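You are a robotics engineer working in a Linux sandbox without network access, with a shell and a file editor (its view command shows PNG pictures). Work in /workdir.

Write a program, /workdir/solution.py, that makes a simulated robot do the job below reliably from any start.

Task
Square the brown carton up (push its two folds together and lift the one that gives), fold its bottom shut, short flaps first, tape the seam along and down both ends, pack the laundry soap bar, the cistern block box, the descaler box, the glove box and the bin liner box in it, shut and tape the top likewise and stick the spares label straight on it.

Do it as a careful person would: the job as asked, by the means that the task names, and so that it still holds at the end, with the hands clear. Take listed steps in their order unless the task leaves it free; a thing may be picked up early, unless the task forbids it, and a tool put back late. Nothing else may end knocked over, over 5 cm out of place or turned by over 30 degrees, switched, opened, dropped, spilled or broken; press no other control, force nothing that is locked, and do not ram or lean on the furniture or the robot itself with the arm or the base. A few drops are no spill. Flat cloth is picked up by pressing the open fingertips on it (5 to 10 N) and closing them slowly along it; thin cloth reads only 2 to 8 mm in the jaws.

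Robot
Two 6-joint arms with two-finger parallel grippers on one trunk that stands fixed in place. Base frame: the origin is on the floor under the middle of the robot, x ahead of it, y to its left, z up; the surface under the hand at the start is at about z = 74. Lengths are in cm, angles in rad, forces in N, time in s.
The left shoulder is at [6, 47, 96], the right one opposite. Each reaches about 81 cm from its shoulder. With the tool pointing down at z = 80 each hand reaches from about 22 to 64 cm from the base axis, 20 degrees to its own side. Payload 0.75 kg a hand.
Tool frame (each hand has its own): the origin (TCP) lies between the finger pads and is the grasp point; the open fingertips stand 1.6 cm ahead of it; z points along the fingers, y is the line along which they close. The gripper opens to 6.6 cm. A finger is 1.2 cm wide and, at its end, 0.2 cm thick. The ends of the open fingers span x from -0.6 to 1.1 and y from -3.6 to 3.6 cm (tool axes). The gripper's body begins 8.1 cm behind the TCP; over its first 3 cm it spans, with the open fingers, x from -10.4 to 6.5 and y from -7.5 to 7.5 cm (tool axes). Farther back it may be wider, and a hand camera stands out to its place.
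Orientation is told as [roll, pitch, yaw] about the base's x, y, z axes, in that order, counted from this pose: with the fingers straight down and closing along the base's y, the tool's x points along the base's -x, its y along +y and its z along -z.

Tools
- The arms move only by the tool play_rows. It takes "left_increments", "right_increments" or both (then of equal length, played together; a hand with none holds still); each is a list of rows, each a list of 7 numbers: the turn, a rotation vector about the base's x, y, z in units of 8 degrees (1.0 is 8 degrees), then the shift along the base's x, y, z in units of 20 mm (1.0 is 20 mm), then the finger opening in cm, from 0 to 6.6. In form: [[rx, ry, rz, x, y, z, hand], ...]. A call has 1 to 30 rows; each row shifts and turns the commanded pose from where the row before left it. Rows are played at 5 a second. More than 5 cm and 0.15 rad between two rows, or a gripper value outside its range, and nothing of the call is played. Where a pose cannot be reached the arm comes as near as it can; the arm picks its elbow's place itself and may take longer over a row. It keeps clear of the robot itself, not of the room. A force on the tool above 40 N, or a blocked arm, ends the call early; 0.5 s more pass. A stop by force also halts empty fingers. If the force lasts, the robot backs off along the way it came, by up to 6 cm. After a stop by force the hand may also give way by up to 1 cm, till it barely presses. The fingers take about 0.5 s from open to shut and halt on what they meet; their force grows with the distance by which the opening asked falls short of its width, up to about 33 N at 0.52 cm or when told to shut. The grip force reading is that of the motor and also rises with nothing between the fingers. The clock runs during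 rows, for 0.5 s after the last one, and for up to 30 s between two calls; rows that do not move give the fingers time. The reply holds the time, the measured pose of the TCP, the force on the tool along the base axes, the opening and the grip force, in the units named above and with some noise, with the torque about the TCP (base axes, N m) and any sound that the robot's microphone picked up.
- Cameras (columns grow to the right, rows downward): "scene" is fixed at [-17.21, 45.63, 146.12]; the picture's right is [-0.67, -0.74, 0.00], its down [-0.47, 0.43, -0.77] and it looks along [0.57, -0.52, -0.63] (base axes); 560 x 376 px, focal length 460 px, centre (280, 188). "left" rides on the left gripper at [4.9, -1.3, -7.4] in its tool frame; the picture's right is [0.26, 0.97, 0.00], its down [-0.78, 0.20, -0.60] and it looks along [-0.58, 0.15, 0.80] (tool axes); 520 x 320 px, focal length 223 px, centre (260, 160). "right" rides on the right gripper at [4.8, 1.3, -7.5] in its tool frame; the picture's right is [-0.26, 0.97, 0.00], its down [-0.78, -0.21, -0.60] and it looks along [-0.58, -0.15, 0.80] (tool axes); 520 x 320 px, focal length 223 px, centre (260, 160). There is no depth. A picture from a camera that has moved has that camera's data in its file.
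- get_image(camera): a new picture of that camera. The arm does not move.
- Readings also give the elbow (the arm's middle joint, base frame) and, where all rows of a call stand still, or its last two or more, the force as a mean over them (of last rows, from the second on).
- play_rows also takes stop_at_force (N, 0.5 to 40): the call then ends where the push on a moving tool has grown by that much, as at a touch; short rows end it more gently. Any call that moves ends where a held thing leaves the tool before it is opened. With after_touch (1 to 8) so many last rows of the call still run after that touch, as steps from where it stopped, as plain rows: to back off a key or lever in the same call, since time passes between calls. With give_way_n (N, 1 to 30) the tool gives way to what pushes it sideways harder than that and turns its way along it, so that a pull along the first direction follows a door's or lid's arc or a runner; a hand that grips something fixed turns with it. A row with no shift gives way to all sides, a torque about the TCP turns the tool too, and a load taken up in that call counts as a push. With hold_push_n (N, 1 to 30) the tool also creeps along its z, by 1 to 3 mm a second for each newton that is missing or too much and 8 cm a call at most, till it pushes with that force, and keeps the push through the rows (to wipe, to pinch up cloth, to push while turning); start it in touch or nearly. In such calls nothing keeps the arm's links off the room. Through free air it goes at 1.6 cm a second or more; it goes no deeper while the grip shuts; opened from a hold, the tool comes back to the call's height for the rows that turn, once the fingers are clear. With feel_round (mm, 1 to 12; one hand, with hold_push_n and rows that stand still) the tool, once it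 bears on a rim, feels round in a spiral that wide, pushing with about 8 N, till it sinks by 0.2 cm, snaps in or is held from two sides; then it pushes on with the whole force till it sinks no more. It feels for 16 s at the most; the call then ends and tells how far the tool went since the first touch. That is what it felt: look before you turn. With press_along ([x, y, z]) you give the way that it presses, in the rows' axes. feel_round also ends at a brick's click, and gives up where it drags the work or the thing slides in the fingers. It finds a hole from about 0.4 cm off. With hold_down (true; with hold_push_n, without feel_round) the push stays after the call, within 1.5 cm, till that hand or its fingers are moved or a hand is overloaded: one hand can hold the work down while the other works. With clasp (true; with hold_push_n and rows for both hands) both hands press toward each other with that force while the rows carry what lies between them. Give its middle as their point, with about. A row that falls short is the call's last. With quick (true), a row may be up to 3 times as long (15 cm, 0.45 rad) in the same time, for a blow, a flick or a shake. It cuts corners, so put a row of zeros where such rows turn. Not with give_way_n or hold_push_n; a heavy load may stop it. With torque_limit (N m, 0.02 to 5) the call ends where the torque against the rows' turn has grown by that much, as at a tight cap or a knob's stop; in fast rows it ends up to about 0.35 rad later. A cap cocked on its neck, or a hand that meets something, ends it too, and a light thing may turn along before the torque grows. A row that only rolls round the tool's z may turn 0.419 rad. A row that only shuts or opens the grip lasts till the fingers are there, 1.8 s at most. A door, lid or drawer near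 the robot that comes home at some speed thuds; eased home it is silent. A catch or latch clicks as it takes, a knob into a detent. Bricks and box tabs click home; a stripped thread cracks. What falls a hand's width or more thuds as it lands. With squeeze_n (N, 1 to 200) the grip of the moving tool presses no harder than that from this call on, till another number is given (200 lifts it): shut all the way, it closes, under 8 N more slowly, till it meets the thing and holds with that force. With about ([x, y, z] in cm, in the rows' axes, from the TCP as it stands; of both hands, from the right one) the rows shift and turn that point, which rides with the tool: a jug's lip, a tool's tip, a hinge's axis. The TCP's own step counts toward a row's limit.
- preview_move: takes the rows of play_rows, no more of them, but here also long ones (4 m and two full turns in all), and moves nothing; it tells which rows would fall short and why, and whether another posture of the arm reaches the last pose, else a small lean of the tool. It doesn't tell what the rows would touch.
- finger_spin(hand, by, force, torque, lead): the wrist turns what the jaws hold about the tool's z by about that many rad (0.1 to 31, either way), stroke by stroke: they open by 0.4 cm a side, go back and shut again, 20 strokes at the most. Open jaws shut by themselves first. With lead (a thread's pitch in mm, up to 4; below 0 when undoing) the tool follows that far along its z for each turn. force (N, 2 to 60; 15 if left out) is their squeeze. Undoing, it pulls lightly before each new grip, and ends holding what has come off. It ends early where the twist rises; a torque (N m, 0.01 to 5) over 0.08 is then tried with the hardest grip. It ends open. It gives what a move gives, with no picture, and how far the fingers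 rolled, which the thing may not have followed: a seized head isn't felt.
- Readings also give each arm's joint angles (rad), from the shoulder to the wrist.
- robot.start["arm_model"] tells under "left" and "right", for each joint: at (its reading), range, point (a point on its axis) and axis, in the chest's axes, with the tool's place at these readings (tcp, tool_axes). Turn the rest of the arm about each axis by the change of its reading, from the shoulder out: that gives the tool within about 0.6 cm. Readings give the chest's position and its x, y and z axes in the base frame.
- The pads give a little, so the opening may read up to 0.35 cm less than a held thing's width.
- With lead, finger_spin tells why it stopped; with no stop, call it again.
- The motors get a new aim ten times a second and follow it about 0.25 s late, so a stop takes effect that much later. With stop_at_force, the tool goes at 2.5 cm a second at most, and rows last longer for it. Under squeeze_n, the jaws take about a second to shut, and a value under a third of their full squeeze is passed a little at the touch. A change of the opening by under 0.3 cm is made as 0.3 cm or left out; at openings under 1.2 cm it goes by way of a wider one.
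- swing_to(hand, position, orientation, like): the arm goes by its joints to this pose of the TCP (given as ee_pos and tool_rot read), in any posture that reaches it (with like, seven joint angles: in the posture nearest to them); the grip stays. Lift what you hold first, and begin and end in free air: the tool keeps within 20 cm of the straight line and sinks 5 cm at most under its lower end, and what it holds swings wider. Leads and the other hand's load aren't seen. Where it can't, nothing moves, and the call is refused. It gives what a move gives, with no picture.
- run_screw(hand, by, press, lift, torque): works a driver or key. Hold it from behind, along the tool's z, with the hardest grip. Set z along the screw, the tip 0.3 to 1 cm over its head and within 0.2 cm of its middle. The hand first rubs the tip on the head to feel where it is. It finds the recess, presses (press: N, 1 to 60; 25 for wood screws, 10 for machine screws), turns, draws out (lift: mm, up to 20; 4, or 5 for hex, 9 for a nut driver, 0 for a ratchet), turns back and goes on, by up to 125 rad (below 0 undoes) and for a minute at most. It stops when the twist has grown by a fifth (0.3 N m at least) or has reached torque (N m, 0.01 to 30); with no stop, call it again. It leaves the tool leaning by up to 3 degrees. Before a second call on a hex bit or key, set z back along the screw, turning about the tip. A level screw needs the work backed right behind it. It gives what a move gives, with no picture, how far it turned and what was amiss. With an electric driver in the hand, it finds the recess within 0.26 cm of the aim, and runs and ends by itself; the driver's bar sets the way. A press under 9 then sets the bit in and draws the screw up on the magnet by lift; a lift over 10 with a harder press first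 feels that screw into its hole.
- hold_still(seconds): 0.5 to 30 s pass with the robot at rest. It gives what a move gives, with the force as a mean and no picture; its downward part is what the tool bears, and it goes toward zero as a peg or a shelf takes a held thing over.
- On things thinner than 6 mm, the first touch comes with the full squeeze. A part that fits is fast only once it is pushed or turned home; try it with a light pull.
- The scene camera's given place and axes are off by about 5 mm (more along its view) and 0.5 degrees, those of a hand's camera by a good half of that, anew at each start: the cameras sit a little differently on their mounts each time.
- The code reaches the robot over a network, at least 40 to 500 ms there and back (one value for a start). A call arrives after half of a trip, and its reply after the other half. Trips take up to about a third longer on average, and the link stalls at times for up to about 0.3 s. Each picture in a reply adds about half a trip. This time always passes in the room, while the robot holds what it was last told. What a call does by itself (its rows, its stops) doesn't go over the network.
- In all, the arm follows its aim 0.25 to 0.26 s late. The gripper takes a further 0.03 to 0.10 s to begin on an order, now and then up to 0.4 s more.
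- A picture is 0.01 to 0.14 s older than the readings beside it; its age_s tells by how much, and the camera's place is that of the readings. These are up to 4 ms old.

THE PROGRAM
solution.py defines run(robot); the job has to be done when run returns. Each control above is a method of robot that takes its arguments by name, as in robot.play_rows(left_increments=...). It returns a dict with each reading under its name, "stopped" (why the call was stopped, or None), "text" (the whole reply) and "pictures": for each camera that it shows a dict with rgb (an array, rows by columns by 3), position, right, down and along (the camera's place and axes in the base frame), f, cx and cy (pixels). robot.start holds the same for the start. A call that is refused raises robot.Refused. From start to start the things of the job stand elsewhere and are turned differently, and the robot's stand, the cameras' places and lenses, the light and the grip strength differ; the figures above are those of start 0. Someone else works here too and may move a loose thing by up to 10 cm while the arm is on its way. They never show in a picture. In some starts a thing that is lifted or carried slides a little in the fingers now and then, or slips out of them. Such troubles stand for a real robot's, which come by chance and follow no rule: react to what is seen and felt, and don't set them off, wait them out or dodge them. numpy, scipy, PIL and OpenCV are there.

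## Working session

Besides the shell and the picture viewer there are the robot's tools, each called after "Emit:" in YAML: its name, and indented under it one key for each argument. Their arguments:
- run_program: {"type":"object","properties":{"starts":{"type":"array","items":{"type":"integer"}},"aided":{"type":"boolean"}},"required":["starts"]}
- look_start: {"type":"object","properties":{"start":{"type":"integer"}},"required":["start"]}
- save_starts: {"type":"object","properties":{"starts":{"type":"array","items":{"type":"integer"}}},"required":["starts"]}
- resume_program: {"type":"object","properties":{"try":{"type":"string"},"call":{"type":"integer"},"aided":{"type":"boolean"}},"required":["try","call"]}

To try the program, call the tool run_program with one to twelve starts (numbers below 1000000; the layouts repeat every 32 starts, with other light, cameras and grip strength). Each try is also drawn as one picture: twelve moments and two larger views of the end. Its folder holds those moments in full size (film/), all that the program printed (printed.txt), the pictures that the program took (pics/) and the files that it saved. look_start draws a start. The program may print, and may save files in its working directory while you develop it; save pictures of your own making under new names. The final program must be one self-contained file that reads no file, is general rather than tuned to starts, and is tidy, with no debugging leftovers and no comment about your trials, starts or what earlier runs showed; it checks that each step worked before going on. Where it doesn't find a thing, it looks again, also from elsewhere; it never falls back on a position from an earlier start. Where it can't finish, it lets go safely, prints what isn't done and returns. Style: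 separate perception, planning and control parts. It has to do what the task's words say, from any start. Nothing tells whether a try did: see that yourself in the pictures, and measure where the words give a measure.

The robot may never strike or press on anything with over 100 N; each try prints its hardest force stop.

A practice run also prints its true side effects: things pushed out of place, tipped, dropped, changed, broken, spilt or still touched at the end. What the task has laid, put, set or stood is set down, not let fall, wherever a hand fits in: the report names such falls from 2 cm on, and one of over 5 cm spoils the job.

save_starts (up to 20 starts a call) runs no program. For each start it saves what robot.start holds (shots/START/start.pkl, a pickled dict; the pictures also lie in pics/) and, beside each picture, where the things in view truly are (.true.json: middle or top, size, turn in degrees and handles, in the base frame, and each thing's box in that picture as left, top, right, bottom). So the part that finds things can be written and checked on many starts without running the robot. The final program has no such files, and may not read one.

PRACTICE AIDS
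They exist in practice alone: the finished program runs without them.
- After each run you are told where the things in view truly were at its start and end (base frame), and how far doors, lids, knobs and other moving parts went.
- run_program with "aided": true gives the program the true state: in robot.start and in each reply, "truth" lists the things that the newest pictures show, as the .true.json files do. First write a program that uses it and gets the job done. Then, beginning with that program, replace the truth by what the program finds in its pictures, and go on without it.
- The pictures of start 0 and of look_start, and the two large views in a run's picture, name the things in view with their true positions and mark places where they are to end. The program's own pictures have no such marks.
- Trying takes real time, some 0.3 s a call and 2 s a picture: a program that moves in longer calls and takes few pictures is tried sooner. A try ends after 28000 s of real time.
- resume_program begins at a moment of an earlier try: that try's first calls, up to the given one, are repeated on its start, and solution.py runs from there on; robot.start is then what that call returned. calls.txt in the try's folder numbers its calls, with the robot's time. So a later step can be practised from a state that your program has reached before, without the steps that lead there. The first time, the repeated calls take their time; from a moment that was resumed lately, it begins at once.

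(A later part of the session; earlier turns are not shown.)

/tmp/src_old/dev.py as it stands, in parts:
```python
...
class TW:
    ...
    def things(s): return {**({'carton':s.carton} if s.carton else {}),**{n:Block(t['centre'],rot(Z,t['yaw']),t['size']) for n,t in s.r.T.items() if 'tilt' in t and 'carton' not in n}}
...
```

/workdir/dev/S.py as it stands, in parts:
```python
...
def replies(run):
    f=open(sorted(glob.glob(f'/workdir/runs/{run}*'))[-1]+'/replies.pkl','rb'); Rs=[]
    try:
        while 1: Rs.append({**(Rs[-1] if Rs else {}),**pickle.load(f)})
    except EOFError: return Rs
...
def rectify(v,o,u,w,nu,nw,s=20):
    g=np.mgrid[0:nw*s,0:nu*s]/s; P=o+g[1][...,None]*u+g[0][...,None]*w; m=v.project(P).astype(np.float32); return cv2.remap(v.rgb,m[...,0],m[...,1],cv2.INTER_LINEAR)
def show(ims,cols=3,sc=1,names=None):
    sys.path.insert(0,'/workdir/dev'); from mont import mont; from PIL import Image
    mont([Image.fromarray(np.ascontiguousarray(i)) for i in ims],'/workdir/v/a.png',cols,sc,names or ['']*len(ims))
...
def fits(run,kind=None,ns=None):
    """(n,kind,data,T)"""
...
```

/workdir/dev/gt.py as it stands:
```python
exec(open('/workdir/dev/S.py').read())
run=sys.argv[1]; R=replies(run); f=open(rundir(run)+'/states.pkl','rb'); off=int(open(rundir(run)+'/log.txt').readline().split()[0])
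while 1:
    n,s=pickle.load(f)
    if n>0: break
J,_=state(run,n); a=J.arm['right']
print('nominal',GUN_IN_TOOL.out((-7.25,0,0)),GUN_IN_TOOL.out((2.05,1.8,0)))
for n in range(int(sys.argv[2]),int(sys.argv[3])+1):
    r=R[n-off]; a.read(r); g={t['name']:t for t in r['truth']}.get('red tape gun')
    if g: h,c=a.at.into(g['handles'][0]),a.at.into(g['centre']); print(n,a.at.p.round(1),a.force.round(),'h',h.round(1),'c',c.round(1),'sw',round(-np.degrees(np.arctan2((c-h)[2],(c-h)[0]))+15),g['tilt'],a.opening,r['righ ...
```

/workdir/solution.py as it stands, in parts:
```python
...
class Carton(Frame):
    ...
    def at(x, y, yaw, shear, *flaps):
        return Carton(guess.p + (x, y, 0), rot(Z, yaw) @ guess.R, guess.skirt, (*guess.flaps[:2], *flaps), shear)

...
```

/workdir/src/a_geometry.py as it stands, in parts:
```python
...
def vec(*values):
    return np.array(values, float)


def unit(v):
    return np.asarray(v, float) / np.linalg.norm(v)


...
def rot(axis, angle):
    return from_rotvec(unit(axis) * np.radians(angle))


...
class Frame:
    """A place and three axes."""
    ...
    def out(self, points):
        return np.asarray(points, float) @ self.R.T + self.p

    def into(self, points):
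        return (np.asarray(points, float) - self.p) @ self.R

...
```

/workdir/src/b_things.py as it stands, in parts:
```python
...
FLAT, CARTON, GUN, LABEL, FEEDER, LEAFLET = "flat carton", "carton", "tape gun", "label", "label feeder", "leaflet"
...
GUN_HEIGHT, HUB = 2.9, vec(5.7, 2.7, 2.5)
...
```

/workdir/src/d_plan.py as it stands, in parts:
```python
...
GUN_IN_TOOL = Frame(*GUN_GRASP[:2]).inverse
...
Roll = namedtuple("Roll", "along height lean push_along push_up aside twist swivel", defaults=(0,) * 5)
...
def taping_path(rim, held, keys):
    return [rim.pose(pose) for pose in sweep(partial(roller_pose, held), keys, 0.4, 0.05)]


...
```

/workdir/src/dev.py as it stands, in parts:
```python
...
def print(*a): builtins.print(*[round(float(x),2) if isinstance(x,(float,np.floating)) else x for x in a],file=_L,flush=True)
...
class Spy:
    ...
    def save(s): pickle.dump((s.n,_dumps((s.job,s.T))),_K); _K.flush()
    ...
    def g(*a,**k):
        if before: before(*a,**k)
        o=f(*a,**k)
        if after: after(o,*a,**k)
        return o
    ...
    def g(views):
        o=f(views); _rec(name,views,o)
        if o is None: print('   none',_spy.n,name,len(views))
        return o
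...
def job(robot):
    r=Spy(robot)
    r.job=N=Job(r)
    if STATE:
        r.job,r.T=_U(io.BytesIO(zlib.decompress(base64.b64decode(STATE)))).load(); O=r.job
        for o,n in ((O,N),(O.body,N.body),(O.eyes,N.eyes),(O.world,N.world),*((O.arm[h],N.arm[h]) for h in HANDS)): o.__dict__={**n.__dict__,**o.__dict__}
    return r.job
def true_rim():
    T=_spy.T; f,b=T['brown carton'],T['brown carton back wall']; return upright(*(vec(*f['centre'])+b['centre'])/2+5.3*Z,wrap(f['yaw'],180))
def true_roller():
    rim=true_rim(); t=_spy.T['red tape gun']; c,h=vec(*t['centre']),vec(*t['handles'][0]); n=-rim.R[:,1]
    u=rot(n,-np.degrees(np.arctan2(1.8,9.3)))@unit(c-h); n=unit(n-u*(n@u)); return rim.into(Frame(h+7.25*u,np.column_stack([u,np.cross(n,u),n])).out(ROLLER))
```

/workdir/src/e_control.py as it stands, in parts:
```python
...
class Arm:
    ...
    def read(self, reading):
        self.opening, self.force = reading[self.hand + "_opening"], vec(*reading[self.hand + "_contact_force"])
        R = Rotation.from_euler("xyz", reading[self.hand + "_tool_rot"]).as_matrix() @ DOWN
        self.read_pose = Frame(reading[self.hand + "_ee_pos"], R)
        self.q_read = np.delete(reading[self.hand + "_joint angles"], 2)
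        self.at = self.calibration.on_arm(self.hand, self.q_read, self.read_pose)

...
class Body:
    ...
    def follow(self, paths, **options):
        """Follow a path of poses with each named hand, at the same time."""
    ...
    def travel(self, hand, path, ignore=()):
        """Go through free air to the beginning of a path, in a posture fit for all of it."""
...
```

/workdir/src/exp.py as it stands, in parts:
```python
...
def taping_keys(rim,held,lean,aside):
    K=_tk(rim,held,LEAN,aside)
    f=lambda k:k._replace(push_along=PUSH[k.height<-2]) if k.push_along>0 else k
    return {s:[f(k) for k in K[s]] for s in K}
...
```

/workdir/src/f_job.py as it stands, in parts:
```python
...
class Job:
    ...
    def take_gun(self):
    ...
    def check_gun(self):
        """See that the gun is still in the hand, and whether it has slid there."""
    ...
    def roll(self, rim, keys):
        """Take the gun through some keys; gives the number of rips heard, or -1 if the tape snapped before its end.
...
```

```bash
cd /workdir && cat src/dev.py | sed -n 60,115p; for d in runs/127_start*; do echo "== $d"; grep "^   r" $d/log.txt | awk '{$1="";print}' | cut -c1-70 | paste - - - - - - - | sed 's/\t/|/g; s/  */ /g' | cut -c1-330; done
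```

```text
    def before(s,*a,**k): _spy.save(); print(_spy.n,name,*[x[:7] if isinstance(x,str) else x for x in a if isinstance(x,(str,int,float,np.number))])
    _wrap(Job,name,before)
for _n in STEPS:
    if hasattr(Job,_n): _step(_n)
def _rec(kind,*data): pickle.dump((_spy.n,kind,_dumps((data,_spy.T,_spy.job.eyes.white))),_F); _F.flush()
_wrap(Body,'picture',after=lambda v,*a:setattr(v,'k',_spy.np))
def _found(o,s,name,*a,**k):
    t=true_of(name)
    if t is not None and not alike(Frame((*o.p[:2],t.p[2]),o.R),t,.8,3) or VERB or name==FLAT: print('   f',_spy.n,name[:7],fr(o),err(name,o))
_wrap(Eyes,'find',after=_found)
def _finder(name,f):
    def g(views):
        o=f(views); _rec(name,views,o)
        if o is None: print('   none',_spy.n,name,len(views))
        return o
    return g
Eyes.FINDERS={n:_finder(n,f) for n,f in Eyes.FINDERS.items()}
_wrap(Eyes,'survey',after=lambda o,s:print('  ','edge',round(s.world.near_edge,1),*[n[:3]+fr(f)+err(n,f) for n,f in s.world.things.items() if n not in (FEEDER,*ITEMS)]))
def _carton(o,guess,views):
    _rec('carton',views,o,guess); t=carton_true()
    print('   c',_spy.n,len(views),*(('none',t) if o is None else (fr(footing(o)),f'sh{o.shear:.0f}',o.flaps.round().astype(int),'' if t is None else f'e{(o.p-t).round(1)} y{_spy.T["brown carton"]["yaw"]}')),hinges())
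_wrap(None,'find_carton',after=_carton)
def _held(o,shape,tool,held,views,*a):
    _rec('held',views,o,tool,held)
    if o is None or not alike(o,held,1.,8) or VERB: print('   h',_spy.n,o and ((o.p-held.p).round(1),round(np.degrees(to_rotvec(o.R@held.R.T)[1]))))
_wrap(None,'find_held',after=_held)
_wrap(Job,'roll',after=lambda o,s,rim,k:print('   r',_spy.n,k[-1][0],o,'snap'*s.body.heard.count('snap'),rim.into(s.arm['right'].at.out(s.arm['right'].contact)).round(1),true_roller().round(1)))
def _near(o,shape,frame,views):
    n=next((k for k,f in SHAPES.items() if f is shape),'?'); _rec('near '+n,views,o,frame); t=true_of(n)
    if o is None or t is not None and not alike(Frame((*o.p[:2],t.p[2]),o.R),t,.7,3) or VERB: print('   g',_spy.n,n[:7],err(n,frame),'->',o and err(n,o))
_wrap(None,'find_near',after=_near)
def _wf(o,s,k,**kw): k[-1].squeeze>=3 and print('   w',_spy.n,f"{k[-1].opening} a{o:.2f} h{_spy.T['brown carton left wall']['now']}",*[f"{a.give[2]:.2f}" for a in s.arm.values()])
_wrap(Job,'work_folds',after=_wf)
_fl=find_label
def find_label(views,*a):
    o=_fl(views,*a); _rec('stuck',views,o); print('   L',fr(o),err(LABEL,o)); return o
def inside():
    F=upright(*carton_true()[:2],74,wrap(_spy.T['brown carton']['yaw'],180))
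    return ' '.join(f"{n[:3]}{F.into(t['centre']).round(1)}{wrap(t['yaw']-F.yaw,180):.0f}"+(f"t{t['tilt']}" if t['tilt'] else '') for n,t in _spy.T.items() if n in ITEMS and np.abs(F.into(t['centre'])[:2]).max()<12)
_wrap(Job,'pack',after=lambda *a:print('   in',inside()))
_wrap(None,'area_inside',after=lambda o,c,col,v:(_rec('inside',[v],c),2<o<15 and print('   none? area',_spy.n,o)))
def _tails(o,s):
    c=s.world.things[CARTON]; V=sum((s.eyes.tour('right',end_poses(c.rim,e),1) for e in (1,-1)),[]); _rec('tails',V,c)
_wrap(Job,'return_gun',after=_tails)
def job(robot):
    r=Spy(robot)
    r.job=N=Job(r)
    if STATE:
        r.job,r.T=_U(io.BytesIO(zlib.decompress(base64.b64decode(STATE)))).load(); O=r.job
        for o,n in ((O,N),(O.body,N.body),(O.eyes,N.eyes),(O.world,N.world),*((O.arm[h],N.arm[h]) for h in HANDS)): o.__dict__={**n.__dict__,**o.__dict__}
    return r.job
def true_rim():
    T=_spy.T; f,b=T['brown carton'],T['brown carton back wall']; return upright(*(vec(*f['centre'])+b['centre'])/2+5.3*Z,wrap(f['yaw'],180))
def true_roller():
    rim=true_rim(); t=_spy.T['red tape gun']; c,h=vec(*t['centre']),vec(*t['handles'][0]); n=-rim.R[:,1]
    u=rot(n,-np.degrees(np.arctan2(1.8,9.3)))@unit(c-h); n=unit(n-u*(n@u)); return rim.into(Frame(h+7.25*u,np.column_stack([u,np.cross(n,u),n])).out(ROLLER))
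== runs/127_start32
 210 14.8 0 [14.6 0. -4.4] [14.4 0.3 -4.8]| 211 13.5 1 [13.6 -0.1 0.3] [13.4 0.8 -0.5]| 212 16 0 [16.4 -0. 4.1] [16.3 0.8 3.3]| 215 14.8 0 snap [14.7 0. -3.5] [14.5 0.4 -3.8]| 216 13.5 1 [13.6 -1. 0.3] [13.5 -0.2 -0.3]| 217 16 0 [16.1 0.1 4. ] [16. 1.2 3.3]| 220 14.8 0 [14.6 0.2 -3.5] [14.3 0.6 -3.8]
 221 13.5 2 [13.5 0.7 0.1] [13.4 1.5 -0.6]| 223 1 5 [0.4 1.8 1.7] [-0.7 0.2 1.5]| 226 -10.4 5 [-10.8 2. 1.9] [-10.9 0.6 1.4]| 229 -14.3 0 [-14.3 1.9 -0.1] [-14.1 -0.4 -0.6]| 230 -13.5 1 [-13.4 1.5 -3.9] [-14.8 -1.1 -6.8]| 232 -18 -1 snap [-17.9 1.4 8.6] [-19.2 -1.1 5.8]| 572 14.8 0 [14.7 0. -4.6] [14.6 0.2 -4.7]
 573 13.5 2 [13.6 -0. 0.7] [13.7 1.2 0.1]| 575 1 4 [0.5 3.9 1.7] [-1. 1.3 1.6]| 578 -10.4 5 [-11.3 3.8 1.9] [-11. 1.4 1.4]| 581 -14.3 0 [-14.5 4.4 0.4] [-14.1 0.6 -0. ]| 582 -13.5 0 [-13.6 3.7 -3.7] [-15.2 -0.2 -6.4]| 587 16 -1 snap [15.9 3.7 4.3] [15. 0.9 3.4]|
== runs/127_start34
== runs/127_start35
 246 14.8 0 [16.1 -0.5 -3.9] [13.5 -0.3 -4.2]| 247 13.5 3 [13. -0. -0.3] [13.3 0.6 -1.4]| 249 1 -1 snap [-0.7 -0.2 2.1] [-4.1 0.3 1.5]| 250 16 -1 snap [14.7 -0.4 4.6] [11.9 -0.1 3.7]| 253 14.8 0 [16.1 -0.6 -4.3] [13.3 -1.6 -4.7]| 254 13.5 3 [13. 0. -0.1] [13.4 -0.6 -1.3]| 256 1 5 [-0.8 1. 2.2] [-4.1 -0.3 1.5]
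 259 -10.4 3 [-12.6 1.2 0.2] [-15.3 -0.3 -0.6]| 262 16 -1 snap [14.9 1.8 4.7] [12. -0.7 3.9]| 265 14.8 0 [16.1 -0.6 -4.4] [13.5 -2.2 -4.7]| 266 13.5 3 [12.9 0.1 0.1] [13.4 0.4 -0.9]| 268 1 -1 snap [-1. 0.9 2.2] [-3.6 0.7 1.5]| 269 16 -1 snap [14.9 1.7 4.9] [12.3 1.6 4.1]| 272 14.8 0 [15.5 -0.4 -4.9] [13.5 -3. -4.9]
 273 13.5 0 [13.6 -0. 0.7] [13.4 -0.2 -0.3]| 274 16 0 [15.4 0.6 4.6] [14. 0.9 3.7]| 277 14.8 0 [14.9 -0.1 -3.5] [13.5 4. -3.7]| 278 13.5 0 [13.8 -1.4 0.1] [13.4 2. -0.6]| 279 16 0 [15.9 0.2 4. ] [14.7 3.4 3.4]| 282 14.8 0 [14.9 -0.2 -3.8] [13.6 4.3 -3.9]| 283 13.5 0 [13.8 0.6 0.5] [13.6 4.1 -0.2]
 284 16 0 [16. 0.2 4.4] [14.7 3.4 3.8]| 287 14.8 0 [14.8 -0. -4. ] [13.6 3.3 -4.3]| 288 13.5 0 [14. -0.4 0.4] [13.5 2.8 -0.3]| 289 16 0 [15.9 0.1 4.4] [14.8 2.9 3.7]| 292 14.8 0 [14.8 0. -3.6] [13.5 4.1 -3.8]| 293 13.5 0 [14. -1.3 -0.1] [13.4 2.1 -0.7]| 294 16 0 [16.1 -0.1 4. ] [14.8 3.4 3.4]
== runs/127_start36
 392 14.8 0 [14.9 -0.2 -4.9] [14.7 -1. -5.3]| 393 13.5 1 [13.6 0.1 0.4] [13.4 0.4 -0.4]| 394 16 0 [16.2 0.1 4.2] [16.2 0.3 3.3]| 397 14.8 0 [14.8 0.1 -4. ] [14.5 -0.4 -4.3]| 398 13.5 0 [13.7 -1.1 0.7] [13.7 -0.6 0. ]| 399 16 0 [16.1 0.1 4.6] [16.2 0.5 3.8]| 402 14.8 0 snap [14.9 0. -4.1] [14.8 -0.4 -4.5]
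 403 13.5 2 [13.2 0.9 1.8] [13.3 1.2 1.1]| 405 1 5 [0.3 3.3 1.9] [-0.4 1.3 1.6]| 408 -10.4 5 [-11.5 3.3 2. ] [-11.7 1.3 1.5]| 411 -14.3 0 [-14.6 3.5 0.6] [-14.3 0.8 -0. ]| 412 -13.5 1 [-13.5 3.2 -3.9] [-14.7 0. -6.9]| 414 -18 -1 snap [-18.2 3.2 8.6] [-19.3 0.1 5.6]| 764 14.8 0 [14.5 -0. -4.8] [14.3 -0.1 -5.1]
 765 13.5 1 [13.9 -0.2 1.2] [14. 0.9 0.5]| 848 14.8 0 [14.7 -0.3 -4.8] [14.5 -0.5 -5. ]| 849 13.5 2 [13.4 -0.2 0.1] [13.4 0.7 -0.6]| 851 1 4 [0.5 3.6 1.5] [-1. 0.9 1.5]| 854 -10.4 5 [-11. 3.5 1.7] [-10.5 1. 1.4]| 857 -14.3 0 [-14.4 4. 0.4] [-13.9 0.5 0.1]| 858 -13.5 1 [-13.5 3.6 -3.7] [-15.3 -0.6 -6.3]
 860 -18 -1 snap [-18. 3.6 8.7] [-19.6 -0.5 6.2]||||||
== runs/127_start37
 263 14.8 0 [14.8 -0.1 -4.5] [14.2 -0.5 -4.8]| 264 13.5 3 [13.8 -0.2 0.2] [13.5 -0. -0.4]| 266 1 5 [0.7 0.5 1.9] [-0.3 0.9 1.5]| 269 -10.4 5 [-10.6 0.2 2. ] [-11.4 0.5 1.4]| 272 -14.3 0 [-14.3 0.3 0.4] [-14.6 0. -0.1]| 273 -13.5 2 [-13.3 -0. -3.9] [-14. -1.1 -5. ]| 275 -18 -1 snap [-17.9 -0.2 8.8] [-18.8 -1.1 7.4]
 659 14.8 0 [14.8 0. -3.9] [14.5 -0. -3.9]| 660 13.5 1 [13.5 -0.2 -0.4] [13.4 1.4 -0.7]| 661 16 0 [16. -0.1 3.5] [16. 1.3 3.1]| 664 14.8 0 [15. 0.2 -3. ] [14.9 0. -3. ]| 665 13.5 2 [13.5 -1.4 -0.5] [13.6 -0.3 -0.9]| 667 1 4 [0.6 0.9 1.6] [-0.2 1.4 1.6]| 670 -10.4 6 [-10.4 0.9 1.7] [-10.8 1.4 1.5]
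 673 -14.3 0 [-14.3 1.1 -0.1] [-14.2 1. -0.4]| 674 -13.5 1 [-13.3 0.7 -3.9] [-14.3 0.7 -5.3]| 676 -18 -1 snap [-18. 0.5 8.7] [-19.1 0.7 7.2]||||
== runs/127_start40
 267 14.8 0 [14.8 0. -4.4] [14.4 0. -4.5]| 268 13.5 3 [13.7 -0.1 -0.3] [13.4 0.8 -0.7]| 270 1 5 [ 0.5 -0.6 1.8] [-0. 0.2 1.5]| 273 -10.4 5 [-10.8 -0.8 1.8] [-11.3 -0.1 1.5]| 276 -14.3 0 [-14.3 -0.7 -0.4] [-14.4 -0.8 -0.8]| 277 -13.5 2 [-13.6 -1. -3.7] [-13.9 -1.7 -4.4]| 279 -18 -1 snap [-18. -1. 9.1] [-18.4 -1.7 8.4]
 627 14.8 0 [14.8 -0.1 -3.8] [14.5 -0.2 -3.7]| 628 13.5 2 [13.5 -0.3 -0.6] [13.6 0.7 -0.9]| 630 1 4 [ 0.7 -0.2 1.7] [0.3 0.7 1.5]| 633 -10.4 6 [-10.3 -0.6 1.7] [-10.7 0.6 1.4]| 636 -14.3 0 [-14.3 -0.4 -0.4] [-14.4 0.4 -0.6]| 637 -13.5 2 [-13.2 -0.6 -3.7] [-14.4 -0.3 -5.2]| 639 -18 -1 snap [-17.9 -0.6 9. ] [-19. -0.3 7.5]
== runs/127_start41
 289 14.8 0 [14.9 0. -4.1] [14.5 -0.5 -4.4]| 290 13.5 3 [13.5 -0.2 -0.3] [13.5 -0.1 -0.9]| 292 1 5 [0.5 0.6 1.9] [-0.4 0.7 1.5]| 295 -10.4 5 [-10.2 0.5 2.1] [-10.7 0.4 1.3]| 298 -14.3 0 [-14.3 0.6 -0.2] [-14.3 -0. -1. ]| 299 -13.5 2 [-13.6 0.1 -4.3] [-13.8 -0.4 -5.4]| 301 -18 -1 snap [-17.8 -0. 8.4] [-18. -0.5 7.3]
== runs/127_start43
 213 14.8 0 [14.7 -0.1 -4.1] [14.5 -0.7 -4.3]| 214 13.5 3 [13.6 -0.1 -0.2] [13.4 0.4 -0.8]| 216 1 3 [0.5 0.2 1.9] [-0.1 1. 1.5]| 219 -10.4 5 [-10.6 0.3 1.8] [-10.7 -0. 1.3]| 222 -14.3 0 [-14.3 0.3 -0.4] [-14. -0.3 -0.7]| 223 -13.5 2 [-13.3 -0.4 -3.8] [-13.9 -1.3 -5.7]| 225 -18 -1 snap [-17.8 -0.4 9. ] [-18.3 -1.4 7.2]
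 592 14.8 0 [14.8 -0.1 -4.3] [14.7 0. -4.3]| 593 13.5 3 [13.4 -0.1 -0.4] [13.4 1.4 -0.7]| 595 1 -1 snap [0.4 0.2 1.5] [-0. 0.6 1.4]| 596 16 -1 snap [16.1 -0.2 4.6] [16. 0.6 4.2]| 599 14.8 0 [14.8 0.1 -4.2] [14.5 -0.2 -4.2]| 600 13.5 3 [13.4 -0.3 -0.5] [13.5 0.5 -0.9]| 602 1 4 [0.6 0.2 1.4] [-0.3 -0.8 1.5]
 605 -10.4 5 [-10.1 1. 1.6] [-10.3 0.1 1.3]| 608 -14.3 1 [-14.3 1.4 -0.5] [-14.2 -0.4 -0.7]| 609 -13.5 1 [-13.2 1. -3.7] [-14.5 -1.1 -5.3]| 611 -18 -1 snap [-17.8 0.9 8.9] [-19.1 -1.3 7.3]|||
== runs/127_start45
 225 14.8 0 [14.9 0.2 -3.9] [14.5 -0.4 -3.9]| 226 13.5 1 [13.6 -0.2 -0.5] [13.6 0.4 -0.8]| 227 16 0 [16.1 -0.2 3.3] [16.3 -0.1 3. ]| 230 14.8 0 snap [14.7 0.1 -3.4] [14.8 -0.8 -3.4]| 231 13.5 2 [13.5 -1.2 0.2] [13.6 -1.1 -0.2]| 233 1 4 [0.6 0.1 1.7] [0.2 1.2 1.6]| 236 -10.4 5 [-10.9 -0.2 1.6] [-10.8 1. 1.1]
 239 -14.3 0 [-14.4 0.2 0. ] [-14. 1. -0.5]| 240 -13.5 2 [-13.3 -0.5 -4. ] [-14.3 1.3 -5.4]| 242 -18 -1 snap [-17.7 -0.5 8.8] [-18.7 1.7 7.4]||||
== runs/127_start46
 224 14.8 0 [14.9 0.3 -3.5] [14.4 -0. -3.6]| 225 13.5 3 [13.5 -0.2 -0.6] [13.4 -0.5 -0.9]| 227 1 5 [0.2 0.1 1.6] [-0.5 -0.4 1.5]| 230 -10.4 5 [-10.8 -0.2 1.5] [-11. 0.7 1.1]| 233 -14.3 0 [-14.3 -0.3 -1.1] [-14.1 -1. -1.5]| 234 -13.5 2 [-13.2 -0.3 -3.9] [-15.2 -0.8 -4.8]| 236 -18 -1 snap [-17.9 -0.4 8.4] [-19.8 0.4 7.7]
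```

```bash
cd /workdir && export OMP_NUM_THREADS=1 && python3 - <<'E'
exec(open('/workdir/dev/S.py').read())
R=replies('129_start32')
for n in (573,578): print(R[n-549]['text'][:900]); print()
E
grep -n "def gun_shape" -A22 src/b_things.py; grep -n "BULK" -A8 src/c_travel.py | head -30; python3 dev/gt.py 129_start32 570 580
```

```text
clock: 1645.5
left_ee_pos: [35.16, -9.03, 88.42]
left_tool_rot: [1.094, 0.056, 3.096]
left_contact_force: [2.0, -1.7, 5.8]
left_moment: [0.19, -0.13, 0.08]
left_opening: 6.48
left_grip_force: 0.0
left_joint angles: [0.915, 0.703, 0.0, 1.491, -1.511, -0.586, -0.485]
left_elbow: [20.61, 27.99, 115.02]
right_ee_pos: [58.09, -7.68, 103.34]
right_tool_rot: [0.129, -1.366, 1.377]
right_contact_force: [7.4, 2.5, -8.1]
right_moment: [0.12, 0.12, 0.23]
right_opening: 2.18
right_grip_force: 23.8
right_joint angles: [0.37, 0.771, 0.0, 0.998, -1.702, -1.112, 1.473]
right_elbow: [29.5, -37.9, 113.3]
left joints allow a turn about the tool's z of: [2.618, -3.491]
right joints allow a turn about the tool's z of: [1.571, -4.538]
chest position: [0.0, 0.0, 96.0]
chest axes: [[1.0, 0.0, 0.0], [0.0, 1.0, 0.0], [0.0, 0.0, 1.0]]
heard: rip

clock: 1659.8
left_ee_pos: [35.21, -8.99, 88.4]
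left_tool_rot: [1.092, 0.056, 3.095]
left_contact_force: [-0.1, -2.0, 7.2]
left_moment: [-0.07, -0.13, 0.15]
left_opening: 6.43
left_grip_force: 0.1
left_joint angles: [0.913, 0.703, 0.0, 1.489, -1.517, -0.59, -0.483]
left_elbow: [20.61, 28.09, 114.99]
right_ee_pos: [58.02, -8.81, 104.21]
right_tool_rot: [0.084, -1.312, 1.417]
right_contact_force: [3.5, 0.3, -9.4]
right_moment: [0.13, 0.19, 0.23]
right_opening: 2.18
right_grip_force: 24.1
right_joint angles: [0.356, 0.737, 0.0, 0.998, -1.778, -1.122, 1.531]
right_elbow: [28.99, -38.41, 114.21]
left joints allow a turn about the tool's z of: [2.618, -3.491]
right joints allow a turn about the tool's z of: [1.396, -4.538]
chest position: [0.01, -0.01, 96.0]
chest axes: [[1.0, 0.0, -0.0001], [0.0, 1.0, 0.0001], [0.0001, -0.0001, 1.0]]
heard: rip

141:def gun_shape(eye, gun):
142-    """The red handle and hub. From below, a grey plate hides all but the end of the one and the edge of the other."""
143-    handle, hub = HANDLE, HUB + 3.6 * CIRCLE
144-    if gun.into(eye)[2] < 0:
145-        handle, hub = np.minimum(handle, (-5, 9, 9)), hub[hub[:, 1] > 3.5] * (1, 1, -1)
146-    return {RED: [gun.out(handle), gun.out(hub)]}
147-
148-
149-def find_gun(views):
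150-    """The gun on the table, whichever side is up."""
151-    def fitted(lie, reddest, support):
152-        def lying(x, y, yaw):
153-            return Frame((x, y, TABLE + GUN_HEIGHT), rot(Z, yaw) @ lie)
154-        guesses = [(*lying(*place[:2], yaw).out(-part)[:2], yaw) for yaw in range(0, 360, 8) for part in reddest]
155-        fit = best_fit(lambda eye, *values: gun_shape(eye, lying(*values)), from_above(views, place), guesses, (0.8, 0.8, 4))
156-        return lying(*fit.values) if fit.support > support else None
157-    place = patch(views, RED, GUN_HEIGHT + HUB[2], 7)
158-    return fitted(np.eye(3), [HUB], 0.75) or fitted(rot(Y, -4) @ rot(X, 180), [HUB, HUB + 2 * Y, -5 * X, -8 * X], 0.6)
159-
160-
161-def label_shape(label, ground):
162-    """The teal band at the end of the label to which its x points, and a margin of what the label lies on."""
163-    end, side = LABEL_LENGTH / 2, LABEL_WIDTH / 2
nominal [-5.23  0.   -1.92] [ 3.75 -1.8   0.49]
570 [ 56.8  -6.5 107.8] [-14.  -6.  -6.] h [-5.2 -0.  -1.4] c [ 3.8 -1.8  0.9] sw 1 89 2.18 23.6
571 [ 56.8  -6.5 107.8] [-14.  -6.  -6.] h [-5.2 -0.  -1.4] c [ 3.8 -1.8  0.9] sw 1 89 2.18 23.6
572 [57.7 -6.7 98.7] [10.  3. -5.] h [-5.2  0.1 -1.5] c [ 3.9 -1.7  0.8] sw 1 90 2.18 23.7
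573 [ 57.6  -6.8 102.2] [ 7.  2. -8.] h [-4.7  0.  -1.8] c [ 4.2 -1.8  1.2] sw -4 94 2.18 23.8
574 [ 57.   -6.5 106.4] [17.  7. -4.] h [-4.7 -0.  -1.7] c [ 4.2 -1.7  1.2] sw -3 94 2.18 24.4
575 [ 57.   -6.5 106.4] [17.  7. -4.] h [-4.7 -0.  -1.7] c [ 4.3 -1.7  1.2] sw -3 94 2.18 24.4
576 [ 57.   -6.5 106.4] [17.  7. -4.] h [-4.7 -0.  -1.7] c [ 4.3 -1.7  1.2] sw -3 94 2.18 24.4
577 [57.6 -6.8 99.9] [14.  5. -5.] h [-4.7  0.1 -1.8] c [ 4.2 -1.7  1.1] sw -3 91 2.18 23.7
578 [ 57.6  -8.  103.1] [ 4.  0. -9.] h [-4.2  0.  -1.9] c [ 4.6 -1.8  1.5] sw -6 94 2.18 24.1
579 [ 56.8  -6.6 107.3] [17.  6. -4.] h [-4.1  0.  -1.9] c [ 4.5 -1.7  1.5] sw -7 94 2.18 24.1
580 [ 56.8  -6.6 107.3] [17.  6. -4.] h [-4.1  0.1 -1.9] c [ 4.5 -1.7  1.5] sw -7 94 2.18 24.1
```

```bash
cd /workdir && grep -n "BULK" -A7 src/*_*.py | grep -v "^src/d_plan" | head -24; grep -n "^HUB\|^HANDLE\|HUB," src/b_things.py | head; ls start0/pics; cat dev/v | head -30
```

```text
src/b_things.py:288:    BULK = {GUN: [span((-13.3, -1.1, -1.2), (0, 1.1, 1.2)), span((0, -2.7, -2.9), (11.1, 8.1, 2.9)),
src/b_things.py-289-                  span((11, -4.5, -2.9), (17.4, 0, 2.9))],
src/b_things.py-290-            FEEDER: [span((-3.4, -6, -FEEDER_HEIGHT), (8.4, 6, 0))],
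src/b_things.py-291-            LABEL: [span((-LABEL_LENGTH / 2, -LABEL_WIDTH / 2, -0.3), (0, LABEL_WIDTH / 2, 0.1))],
src/b_things.py-292-            FLAT: [span(FLAT_SIZE * (-0.5, -0.5, 0), FLAT_SIZE * (0.5, 0.5, 1.3))]}
src/b_things.py-293-
src/b_things.py-294-    def __init__(self):
src/b_things.py-295-        self.table = None
--
src/b_things.py:300:        if name in self.BULK:
src/b_things.py:301:            return [frame.block(part) for part in self.BULK[name]]
src/b_things.py-302-        return [frame.bulk if name == CARTON else frame]
src/b_things.py-303-
src/b_things.py-304-    def obstacles(self, ignore=()):
src/b_things.py-305-        return [PLATFORM] + [block for name in self.things if name not in ignore for block in self.bulk(name)]
src/b_things.py-306-
src/b_things.py-307-    def on_table(self, points, margin):
src/b_things.py-308-        return self.table.distance(points).max() < -margin
--
138:HANDLE = corners((-13.1, -1.05, -1.2), (-0.1, 1.05, 1.2))
158:    return fitted(np.eye(3), [HUB], 0.75) or fitted(rot(Y, -4) @ rot(X, 180), [HUB, HUB + 2 * Y, -5 * X, -8 * X], 0.6)
000_left.json
000_left.png
000_right.json
000_right.png
000_scene.json
000_scene.png
#!/usr/bin/env python3
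"""v [cols] [scale] [slice] : montage of the pictures of the newest run (hand pictures turned upright)"""
import sys,glob,os,json
sys.path.insert(0,'/workdir/dev')
from mont import mont
from PIL import Image
run=os.environ.get('RUN')
run=sorted(glob.glob(f'/workdir/runs/{run}*'))[-1] if run else max(glob.glob('/workdir/runs/*'),key=lambda d:int(os.path.basename(d).split('_')[0]))
f=sorted([x for x in glob.glob(run+'/pics/*.png') if '/000_' not in x],key=lambda x:int(os.path.basename(x).split('_')[0]))
cols=int(sys.argv[1]) if len(sys.argv)>1 else 3; sc=float(sys.argv[2]) if len(sys.argv)>2 else 1
if len(sys.argv)>3:
    a=sys.argv[3]
    if ':' in a: f=eval('f['+a+']')
    elif a.isalpha(): f=[x for x in f if a in os.path.basename(x)]
    elif '-' in a: lo,hi=map(int,a.split('-')); f=[x for x in f if lo<=int(os.path.basename(x).split('_')[0])<=hi]
    else: f=[x for x in f if int(os.path.basename(x).split('_')[0]) in eval('['+a+']')]
ims=[]
for x in f:
    i=Image.open(x).convert('RGB')
    j=x[:-4]+'.json'
    if os.path.exists(j) and json.load(open(j))['down'][2]>0: i=i.rotate(180)
    ims.append(i)
print(run,len(f))
mont(ims,'/workdir/v/a.png',cols,sc,[os.path.basename(x) for x in f])
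```

```bash
cd /workdir && export OMP_NUM_THREADS=1 && python3 - <<'E'
exec(open('/workdir/dev/S.py').read())
ims=[]
for n,k,(V,o,*_),T in fits('129_start32','near red tape gun'):
    print(n,k,len(V),o and o.p)
for n,k,(V,o,*_),T in fits('129_start32',GUN):
    print(n,k,len(V),o and o.p,[v.p.round() for v in V])
    for v in V:
        ims.append(rectify(v,o.out((-4,10,0)),o.R[:,0],-o.R[:,1],24,18,20))
show(ims,2,1)
print(HUB)
E
```

```text
554 tape gun 3 [ 42.1  -54.15  76.9 ] [array([ 34., -60.,  99.]), array([ 37., -46.,  99.]), array([ 41., -70., 151.])]
[5.7 2.7 2.5]
```

View /workdir/v/a.png

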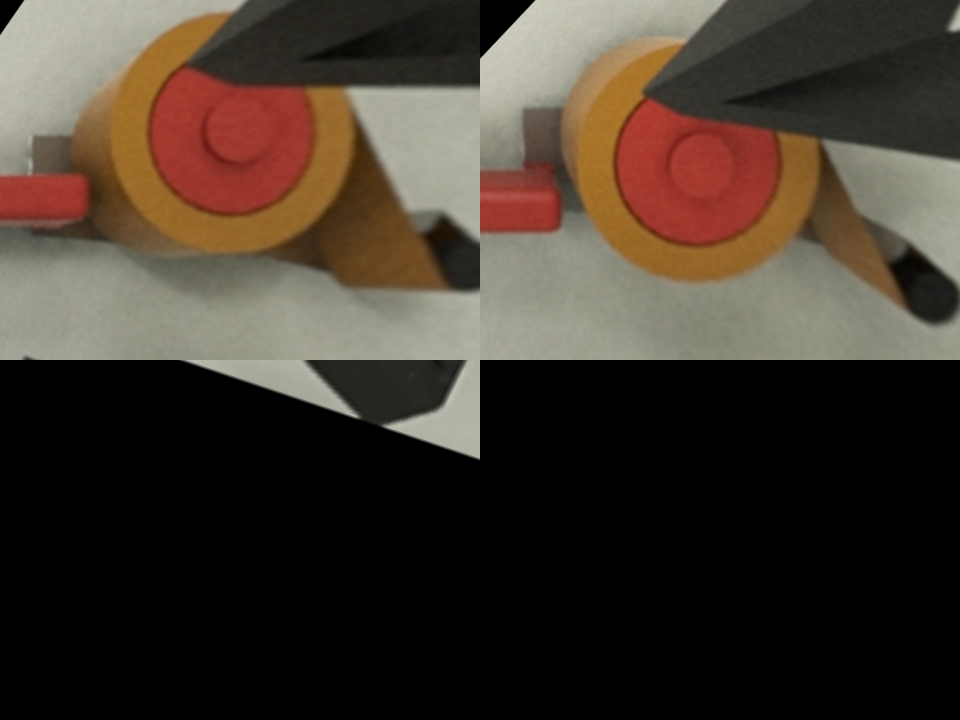

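```bash
cd /workdir && cat >> src/dev.py <<'E'
def true_gun():
    rim=true_rim(); t=_spy.T['red tape gun']; c,h=vec(*t['centre']),vec(*t['handles'][0]); n=-rim.R[:,1]
    u=rot(n,-np.degrees(np.arctan2(1.8,9.3)))@unit(c-h); n=unit(n-u*(n@u)); return Frame(h+7.25*u,np.column_stack([u,np.cross(n,u),n]))
def gun_state():
    a=_spy.job.arm['right']; g=_spy.T['red tape gun']; h,c=a.at.into(g['handles'][0]),a.at.into(g['centre']); d=c-h
    return f"h{h.round(1)} sw{15-np.degrees(np.arctan2(d[2],d[0])):.0f} pry{np.degrees(np.arcsin(d[1]/np.linalg.norm(d)))+11:.1f} o{a.opening} F{a.force.round()}"
E
dev/b 128_start32 549 <<'E'
def run(robot):
    J=job(robot); J.take_gun(); J.check_gun(); rim=J.world.things[CARTON].rim
    K=taping_keys(rim,GUN_IN_TOOL,62,{})
    J.body.travel("right", taping_path(rim, GUN_IN_TOOL, sum(K.values(), [])), [GUN])
    _spy.save(); print(_spy.n,'READY')
    tw=K['far end'][0].twist
    for lean,push in ((14,6),(22,6),(14,4),(0,4),(0,9)):
        J.check_gun(); print('V',lean,push,gun_state())
        k=lambda *a:Roll(*a)._replace(twist=tw)
        ks=[k(16,4.5,10),k(15.5,-2,lean),k(14.8,-4,lean)]; J.roll(rim,ks); last=ks[-1]
        for key in [(13.5,-4,lean),(13.5,-4,lean,-push,0),(13.5,-2.7,lean,-push,1),(13.5,-1.4,lean,-push,1),(13.5,0,lean,-push,1),(13.5,0.3,lean,0,1)]:
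            J.roll(rim,[last,k(*key)]); last=k(*key); print('        ',gun_state())
        J.roll(rim,[last,k(13.5,4,lean),k(14,9,20)]); J.roll(rim,[k(14,9,20),k(16,4.5,10)])
E
```

```text
(no output)
```

Emit:
resume_program:
  try: "128_start32"
  call: 549
  aided: true

```text
start 32: the program ran to its end; ended at 1650 s after 28 calls; force stops 0; side effects: sp carton back top is still touched; sp gun is still touched; sp carton front top is still touched; picture: runs/130_start32/film.png
truly, at the start (base frame, cm): brown carton middle [37.3, -2.0, 74.2], turned -77.0 degrees; laundry soap bar middle [43.0, 17.2, 75.7], turned 16.0 degrees; brown carton inside top [32.7, -3.0, 82.8], turned -77.0 degrees; cistern block box middle [50.9, 35.1, 75.5], turned -167.0 degrees; descaler box middle [34.7, 29.3, 75.8], turned 161.0 degrees; glove box middle [46.1, -34.0, 75.9], turned 0.0 degrees; bin liner box middle [59.2, -32.0, 76.0], turned 16.0 degrees; spares label middle [57.9, 20.6, 81.5], turned -105.0 degrees; brown carton back bottom flap middle [31.7, -20.7, 75.2], turned to 0.0 degrees (shut 90.0, open 0.0); brown carton back wall middle [41.1, -18.5, 75.2], turned to 178.0 degrees (shut 90.0, open 0.0); brown carton front bottom flap middle [27.9, -4.1, 74.2], turned to 0.0 degrees (shut 90.0, open 0.0); brown carton left bottom flap middle [27.5, -0.6, 74.9], turned to 0.0 degrees (shut 90.0, open 0.0); brown carton left wall middle [36.5, 1.5, 74.9], turned to 2.0 degrees (shut 90.0, open 0.0); brown carton right bottom flap middle [32.8, -24.0, 74.5], turned to -0.0 degrees (shut 90.0, open 0.0); brown carton back top flap middle [50.5, -16.4, 75.2], turned to 0.0 degrees (shut 90.0, open 0.0); brown carton front top flap middle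 [46.7, 0.2, 74.2], turned to 0.0 degrees (shut 90.0, open 0.0)
truly, at the end (base frame, cm): brown carton left top flap middle [35.6, -4.7, 84.4], turned to 89.9 degrees (shut 90.0, open 0.0); brown carton back top flap middle [43.6, -9.2, 84.8], turned to 90.2 degrees (shut 90.0, open 0.0); red tape gun middle [55.3, -5.8, 98.2], turned 0.0 degrees; brown carton front top flap middle [43.3, -0.4, 84.9], turned to 89.0 degrees (shut 90.0, open 0.0); brown carton back wall middle [43.6, -13.5, 79.5], turned to 91.5 degrees (shut 90.0, open 0.0); carton leaflet middle [80.0, -11.4, 87.3], turned -82.0 degrees; label feeder middle [60.4, 20.0, 77.7], turned -105.0 degrees
truly, parts that move: brown carton back bottom flap turns from 90 (shut) to 0 (open) degrees: 0 at the start, 0 to 0 on the way, 0 at the end; brown carton back wall turns from 90 (shut) to 0 (open) degrees: 178 at the start, 91.5 to 178 on the way, 91.5 at the end; brown carton front bottom flap turns from 90 (shut) to 0 (open) degrees: 0 at the start, 0 to 0 on the way, 0 at the end; brown carton left bottom flap turns from 90 (shut) to 0 (open) degrees: 0 at the start, 0 to 0 on the way, 0 at the end; brown carton left wall turns from 90 (shut) to 0 (open) degrees: 2 at the start, 2 to 88.5 on the way, 88.5 at the end; brown carton right bottom flap turns from 90 (shut) to 0 (open) degrees: -0 at the start, -0 to -0 on the way, -0 at the end; brown carton back top flap turns from 90 (shut) to 0 (open) degrees: 0 at the start, 0 to 90.3 on the way, 90.2 at the end; brown carton front top flap turns from 90 (shut) to 0 (open) degrees: 0 at the start, 0 to 89.4 on the way, 89 at the end
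```

```bash
cd /workdir && cat runs/130*/log.txt | tr '\n' '~' | sed 's/~         / /g' | tr '~' '\n' | sed 's/  */ /g' | cut -c1-150
```

```text
549 take_gun
549 settle_gun
569 READY
V 14 6 h[-5.1 -0. -1.4] sw1 pry0.7 o2.18 F[-14. -6. -6.]
 r 572 14.8 0 [14.7 0. -4.2] [14.7 0.2 -4.5]
 r 573 13.5 0 [13.5 0. -4.7] [13.4 0.2 -5. ] h[-5.1 0.1 -1.4] sw1 pry0.3 o2.18 F[14. 4. -8.]
 r 574 13.5 0 [11.8 0.9 -4.6] [13.8 0.9 -4.7] h[-5. 0.6 -1.3] sw2 pry-6.0 o2.32 F[17. 4. -7.]
 r 575 13.5 0 [11.2 1.2 -3.4] [13.6 1.2 -3.6] h[-5. 0.8 -1.2] sw3 pry-7.2 o2.34 F[ 7. 2. -11.]
 r 576 13.5 1 [11.2 1.6 -2. ] [13.8 1.3 -2. ] h[-4.9 1.1 -1.3] sw2 pry-10.2 o2.44 F[ 7. 1. -11.]
 ! 577 ['stopped in row 4 (left hand): the arm was blocked (hand on something outside); the commanded pose is now the measured one']
EXC Setback('a move ended early (stopped in row 4 (left hand): the arm was blocked (hand on something outside); the commanded pose is now the measured
```

```bash
cd /workdir && cat >> src/dev.py <<'E'
def true_lean():
    g=true_gun(); return np.degrees(np.arcsin(g.R[:,0]@true_rim().R[:,0]))
def piece(J,rim,hold,a,b,share=0.6):
    stroke,along=taping_path(rim,J.gun_held,[a,b]),rim.R[:,0]; P=[np.clip(p.push@along,-6,6) for p in stroke]
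    J.body.heard=''; J.body.follow({'right':stroke,'left':[hold._replace(push=hold.push-share*p*along-0.5*abs(p)*Z) for p in P]})
    print('  ',_spy.n,b.height,b.push_along,repr(J.body.heard),rim.into(J.arm['right'].at.out(J.arm['right'].contact)).round(1),true_roller().round(1),f'L{true_lean():.0f}',gun_state(),rim.into(true_rim().p).round(1))
E
cat > /tmp/far.py <<'E'
def run(robot):
    J=job(robot); rim=J.world.things[CARTON].rim; hold=J.arm['left'].want
    tw=taping_keys(rim,GUN_IN_TOOL,62,{})['far end'][0].twist
    for lean,push in VAR:
        J.check_gun(); print('V',lean,push,gun_state())
        k=lambda *a:Roll(*a)._replace(twist=tw)
        ks=[k(16,4.5,10),k(15.5,-2,lean),k(14.8,-4,lean)]; J.roll(rim,ks); last=ks[-1]
        for key in [(13.5,-4,lean),(13.5,-4,lean,-push,0),(13.5,-2.7,lean,-push,1),(13.5,-1.4,lean,-push,1),(13.5,0,lean,-push,1),(13.5,0.3,lean,0,1)]:
            piece(J,rim,hold,last,k(*key)); last=k(*key)
        J.roll(rim,[last,k(13.5,4,lean),k(14,9,20)]); J.roll(rim,[k(14,9,20),k(16,4.5,10)])
E
(echo "VAR=((0,6),(0,4),(0,3),(-8,5),(0,9))"; cat /tmp/far.py) | dev/b 130_start32 569
```

```text
(no output)
```

Emit:
resume_program:
  try: "130_start32"
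  call: 569
  aided: true

```text
start 32: the program ran to its end; ended at 1727 s after 38 calls; force stops 0; side effects: sp carton back top is still touched; sp gun is still touched; sp carton front top is still touched; picture: runs/131_start32/film.png
truly, at the start (base frame, cm): brown carton middle [37.3, -2.0, 74.2], turned -77.0 degrees; laundry soap bar middle [43.0, 17.2, 75.7], turned 16.0 degrees; brown carton inside top [32.7, -3.0, 82.8], turned -77.0 degrees; cistern block box middle [50.9, 35.1, 75.5], turned -167.0 degrees; descaler box middle [34.7, 29.3, 75.8], turned 161.0 degrees; glove box middle [46.1, -34.0, 75.9], turned 0.0 degrees; bin liner box middle [59.2, -32.0, 76.0], turned 16.0 degrees; spares label middle [57.9, 20.6, 81.5], turned -105.0 degrees; brown carton back bottom flap middle [31.7, -20.7, 75.2], turned to 0.0 degrees (shut 90.0, open 0.0); brown carton back wall middle [41.1, -18.5, 75.2], turned to 178.0 degrees (shut 90.0, open 0.0); brown carton front bottom flap middle [27.9, -4.1, 74.2], turned to 0.0 degrees (shut 90.0, open 0.0); brown carton left bottom flap middle [27.5, -0.6, 74.9], turned to 0.0 degrees (shut 90.0, open 0.0); brown carton left wall middle [36.5, 1.5, 74.9], turned to 2.0 degrees (shut 90.0, open 0.0); brown carton right bottom flap middle [32.8, -24.0, 74.5], turned to -0.0 degrees (shut 90.0, open 0.0); brown carton back top flap middle [50.5, -16.4, 75.2], turned to 0.0 degrees (shut 90.0, open 0.0); brown carton front top flap middle [46.7, 0.2, 74.2], turned to 0.0 degrees (shut 90.0, open 0.0)
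truly, at the end (base frame, cm): spares label middle [57.9, 20.6, 81.5], turned -105.0 degrees; brown carton left top flap middle [32.7, -6.2, 84.4], turned to 89.8 degrees (shut 90.0, open 0.0); brown carton back top flap middle [40.5, -11.0, 84.8], turned to 90.1 degrees (shut 90.0, open 0.0); red tape gun middle [59.1, -7.0, 104.5], turned 10.0 degrees; brown carton front top flap middle [40.5, -2.2, 84.9], turned to 89.0 degrees (shut 90.0, open 0.0); brown carton back wall middle [40.3, -15.3, 79.5], turned to 91.5 degrees (shut 90.0, open 0.0); brown carton right top flap middle [48.4, -7.0, 84.4], turned to 89.8 degrees (shut 90.0, open 0.0); brown carton right wall middle [52.7, -7.1, 79.5], turned to 88.5 degrees (shut 90.0, open 0.0); carton leaflet middle [80.0, -11.4, 87.3], turned -82.0 degrees; label feeder middle [60.4, 20.0, 77.7], turned -105.0 degrees
truly, parts that move: brown carton back bottom flap turns from 90 (shut) to 0 (open) degrees: 0 at the start, 0 to 0 on the way, 0 at the end; brown carton back wall turns from 90 (shut) to 0 (open) degrees: 178 at the start, 91.5 to 178 on the way, 91.5 at the end; brown carton front bottom flap turns from 90 (shut) to 0 (open) degrees: 0 at the start, 0 to 0 on the way, 0 at the end; brown carton left bottom flap turns from 90 (shut) to 0 (open) degrees: 0 at the start, 0 to 0 on the way, 0 at the end; brown carton left wall turns from 90 (shut) to 0 (open) degrees: 2 at the start, 2 to 88.5 on the way, 88.5 at the end; brown carton right bottom flap turns from 90 (shut) to 0 (open) degrees: -0 at the start, -0 to -0 on the way, -0 at the end; brown carton back top flap turns from 90 (shut) to 0 (open) degrees: 0 at the start, 0 to 90.3 on the way, 90.1 at the end; brown carton front top flap turns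 from 90 (shut) to 0 (open) degrees: 0 at the start, 0 to 89.3 on the way, 89 at the end
```

```bash
cd /workdir && cat runs/131*/log.txt | sed 's/  */ /g' | cut -c1-150
```

```text
V 0 6 h[-5.1 -0. -1.4] sw1 pry0.7 o2.18 F[-14. -6. -6.]
 r 572 14.8 0 [14.7 -0.2 -4. ] [14.5 -0.3 -4.2]
 573 -4 0 '' [13.5 -0.2 -5.1] [13.4 -0.2 -5.4] L-1 h[-5.1 -0. -1.3] sw1 pry0.6 o2.18 F[17. 6. -8.] [-0.1 -0.2 0. ]
 574 -4 -6 'rip' [10.8 1.4 -5. ] [13.4 1.8 -5.9] L6 h[-4.9 0.8 -1.3] sw2 pry-8.2 o2.39 F[20. 6. -8.] [-0.1 -0.2 0. ]
 575 -2.7 -6 'snap, rip' [10.5 1.5 -3.5] [13.3 1.8 -4.4] L6 h[-4.9 0.9 -1.3] sw2 pry-8.9 o2.39 F[ 7. 1. -10.] [-0.1 -0.2 0. ]
 576 -1.4 -6 'rip' [10.4 1.4 -2.2] [13.3 1.9 -3.1] L6 h[-4.9 1. -1.3] sw2 pry-9.2 o2.41 F[ 7. 2. -11.] [-0.1 -0.2 0. ]
 577 0 -6 '' [10.4 1.4 -0.9] [13.2 1.9 -1.8] L6 h[-4.9 0.9 -1.3] sw2 pry-8.9 o2.42 F[ 6. 2. -10.] [-0.1 -0.2 0. ]
 578 0.3 0 '' [13.4 -0.3 -0.5] [13.5 1.2 -1.3] L-0 h[-4.5 0.1 -1.7] sw-3 pry-0.2 o2.18 F[ 7. 2. -8.] [-0.1 -0.2 0. ]
 r 580 14 -1 snap [14. 0.1 8.3] [14.2 1.7 7.6]
 r 581 16 0 [16.2 -0.3 4.7] [16.1 1. 4.1]
V 0 4 h[-4.6 0. -1.7] sw-3 pry-0.1 o2.18 F[-14. -4. -5.]
 r 584 14.8 0 [14.6 -0. -4.4] [14.6 0.5 -4.6]
 585 -4 0 '' [13.5 -0.1 -4.7] [13.5 0.3 -4.8] L-0 h[-4.5 0.1 -1.8] sw-4 pry-0.1 o2.18 F[18. 7. -7.] [-0.1 -0.2 0. ]
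 586 -4 -4 '' [12.4 0.7 -4.6] [13.3 1.5 -5. ] L2 h[-4.5 0.3 -1.8] sw-4 pry-2.7 o2.24 F[16. 5. -7.] [-0.1 -0.2 0. ]
 587 -2.7 -4 'rip' [12. 0.9 -3.1] [13.3 1.6 -3.6] L3 h[-4.5 0.5 -1.7] sw-3 pry-4.1 o2.27 F[ 6. 1. -10.] [-0.1 -0.2 0. ]
 588 -1.4 -4 '' [12. 0.9 -1.9] [13.2 1.6 -2.4] L2 h[-4.4 0.5 -1.7] sw-3 pry-3.9 o2.27 F[ 6. 2. -10.] [-0.1 -0.2 0. ]
 589 0 -4 '' [11.9 0.9 -0.5] [13.4 1.4 -1.1] L3 h[-4.4 0.5 -1.6] sw-3 pry-4.5 o2.27 F[ 7. 2. -10.] [-0.1 -0.2 0. ]
 590 0.3 0 '' [13.3 0.1 0. ] [13.4 1.1 -0.4] L-0 h[-4.2 0.1 -1.8] sw-5 pry-0.3 o2.18 F[ 3. 2. -9.] [-0.1 -0.2 0. ]
 r 592 14 -1 snap [14.1 0.1 8.6] [14.1 1.1 8.2]
 r 593 16 0 [16.1 0.1 5. ] [16.1 1.2 4.7]
V 0 3 h[-4.3 0. -1.9] sw-6 pry0.2 o2.18 F[-14. -5. -6.]
 r 596 14.8 0 [14.7 -0.1 -4.6] [14.5 0.3 -4.7]
 597 -4 0 '' [13.5 0. -4.6] [13.4 0.4 -4.7] L-1 h[-4.3 0. -1.9] sw-6 pry0.4 o2.18 F[19. 6. -6.] [-0.1 -0.2 0. ]
 598 -4 -3 '' [12.9 0.2 -4.5] [13.2 0.7 -4.8] L1 h[-4.2 0.1 -1.8] sw-5 pry-0.8 o2.21 F[20. 7. -6.] [-0.1 -0.2 0. ]
 599 -2.7 -3 '' [12.7 0.4 -3.2] [13.4 0.9 -3.5] L2 h[-4.2 0.3 -1.9] sw-6 pry-2.2 o2.23 F[ 6. 2. -10.] [-0.1 -0.2 0. ]
 600 -1.4 -3 '' [12.5 0.4 -1.8] [13.3 0.9 -2.1] L2 h[-4.2 0.2 -1.9] sw-6 pry-2.3 o2.23 F[ 6. 2. -9.] [-0.1 -0.2 0. ]
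 601 0 -3 '' [12.4 0.5 -0.4] [13.4 1.3 -0.7] L2 h[-4.2 0.2 -1.9] sw-6 pry-2.5 o2.23 F[ 6. 1. -10.] [-0.1 -0.2 0. ]
 602 0.3 0 '' [13.3 -0. 0. ] [13.4 0.8 -0.2] L-0 h[-4.1 0.1 -1.9] sw-7 pry-0.1 o2.18 F[11. 4. -6.] [-0.1 -0.2 0. ]
 r 604 14 0 [14.1 0. 8.7] [14.2 0.9 8.4]
 r 605 16 0 [16.1 -0.1 5.2] [16.1 0.7 5. ]
V -8 5 h[-4.2 0. -1.9] sw-7 pry0.4 o2.18 F[-14. -4. -6.]
EXC Failure('the right arm cannot follow its path') [('run', 2471), ('g', 2391), ('roll', 2254), ('follow', 1661)]
```

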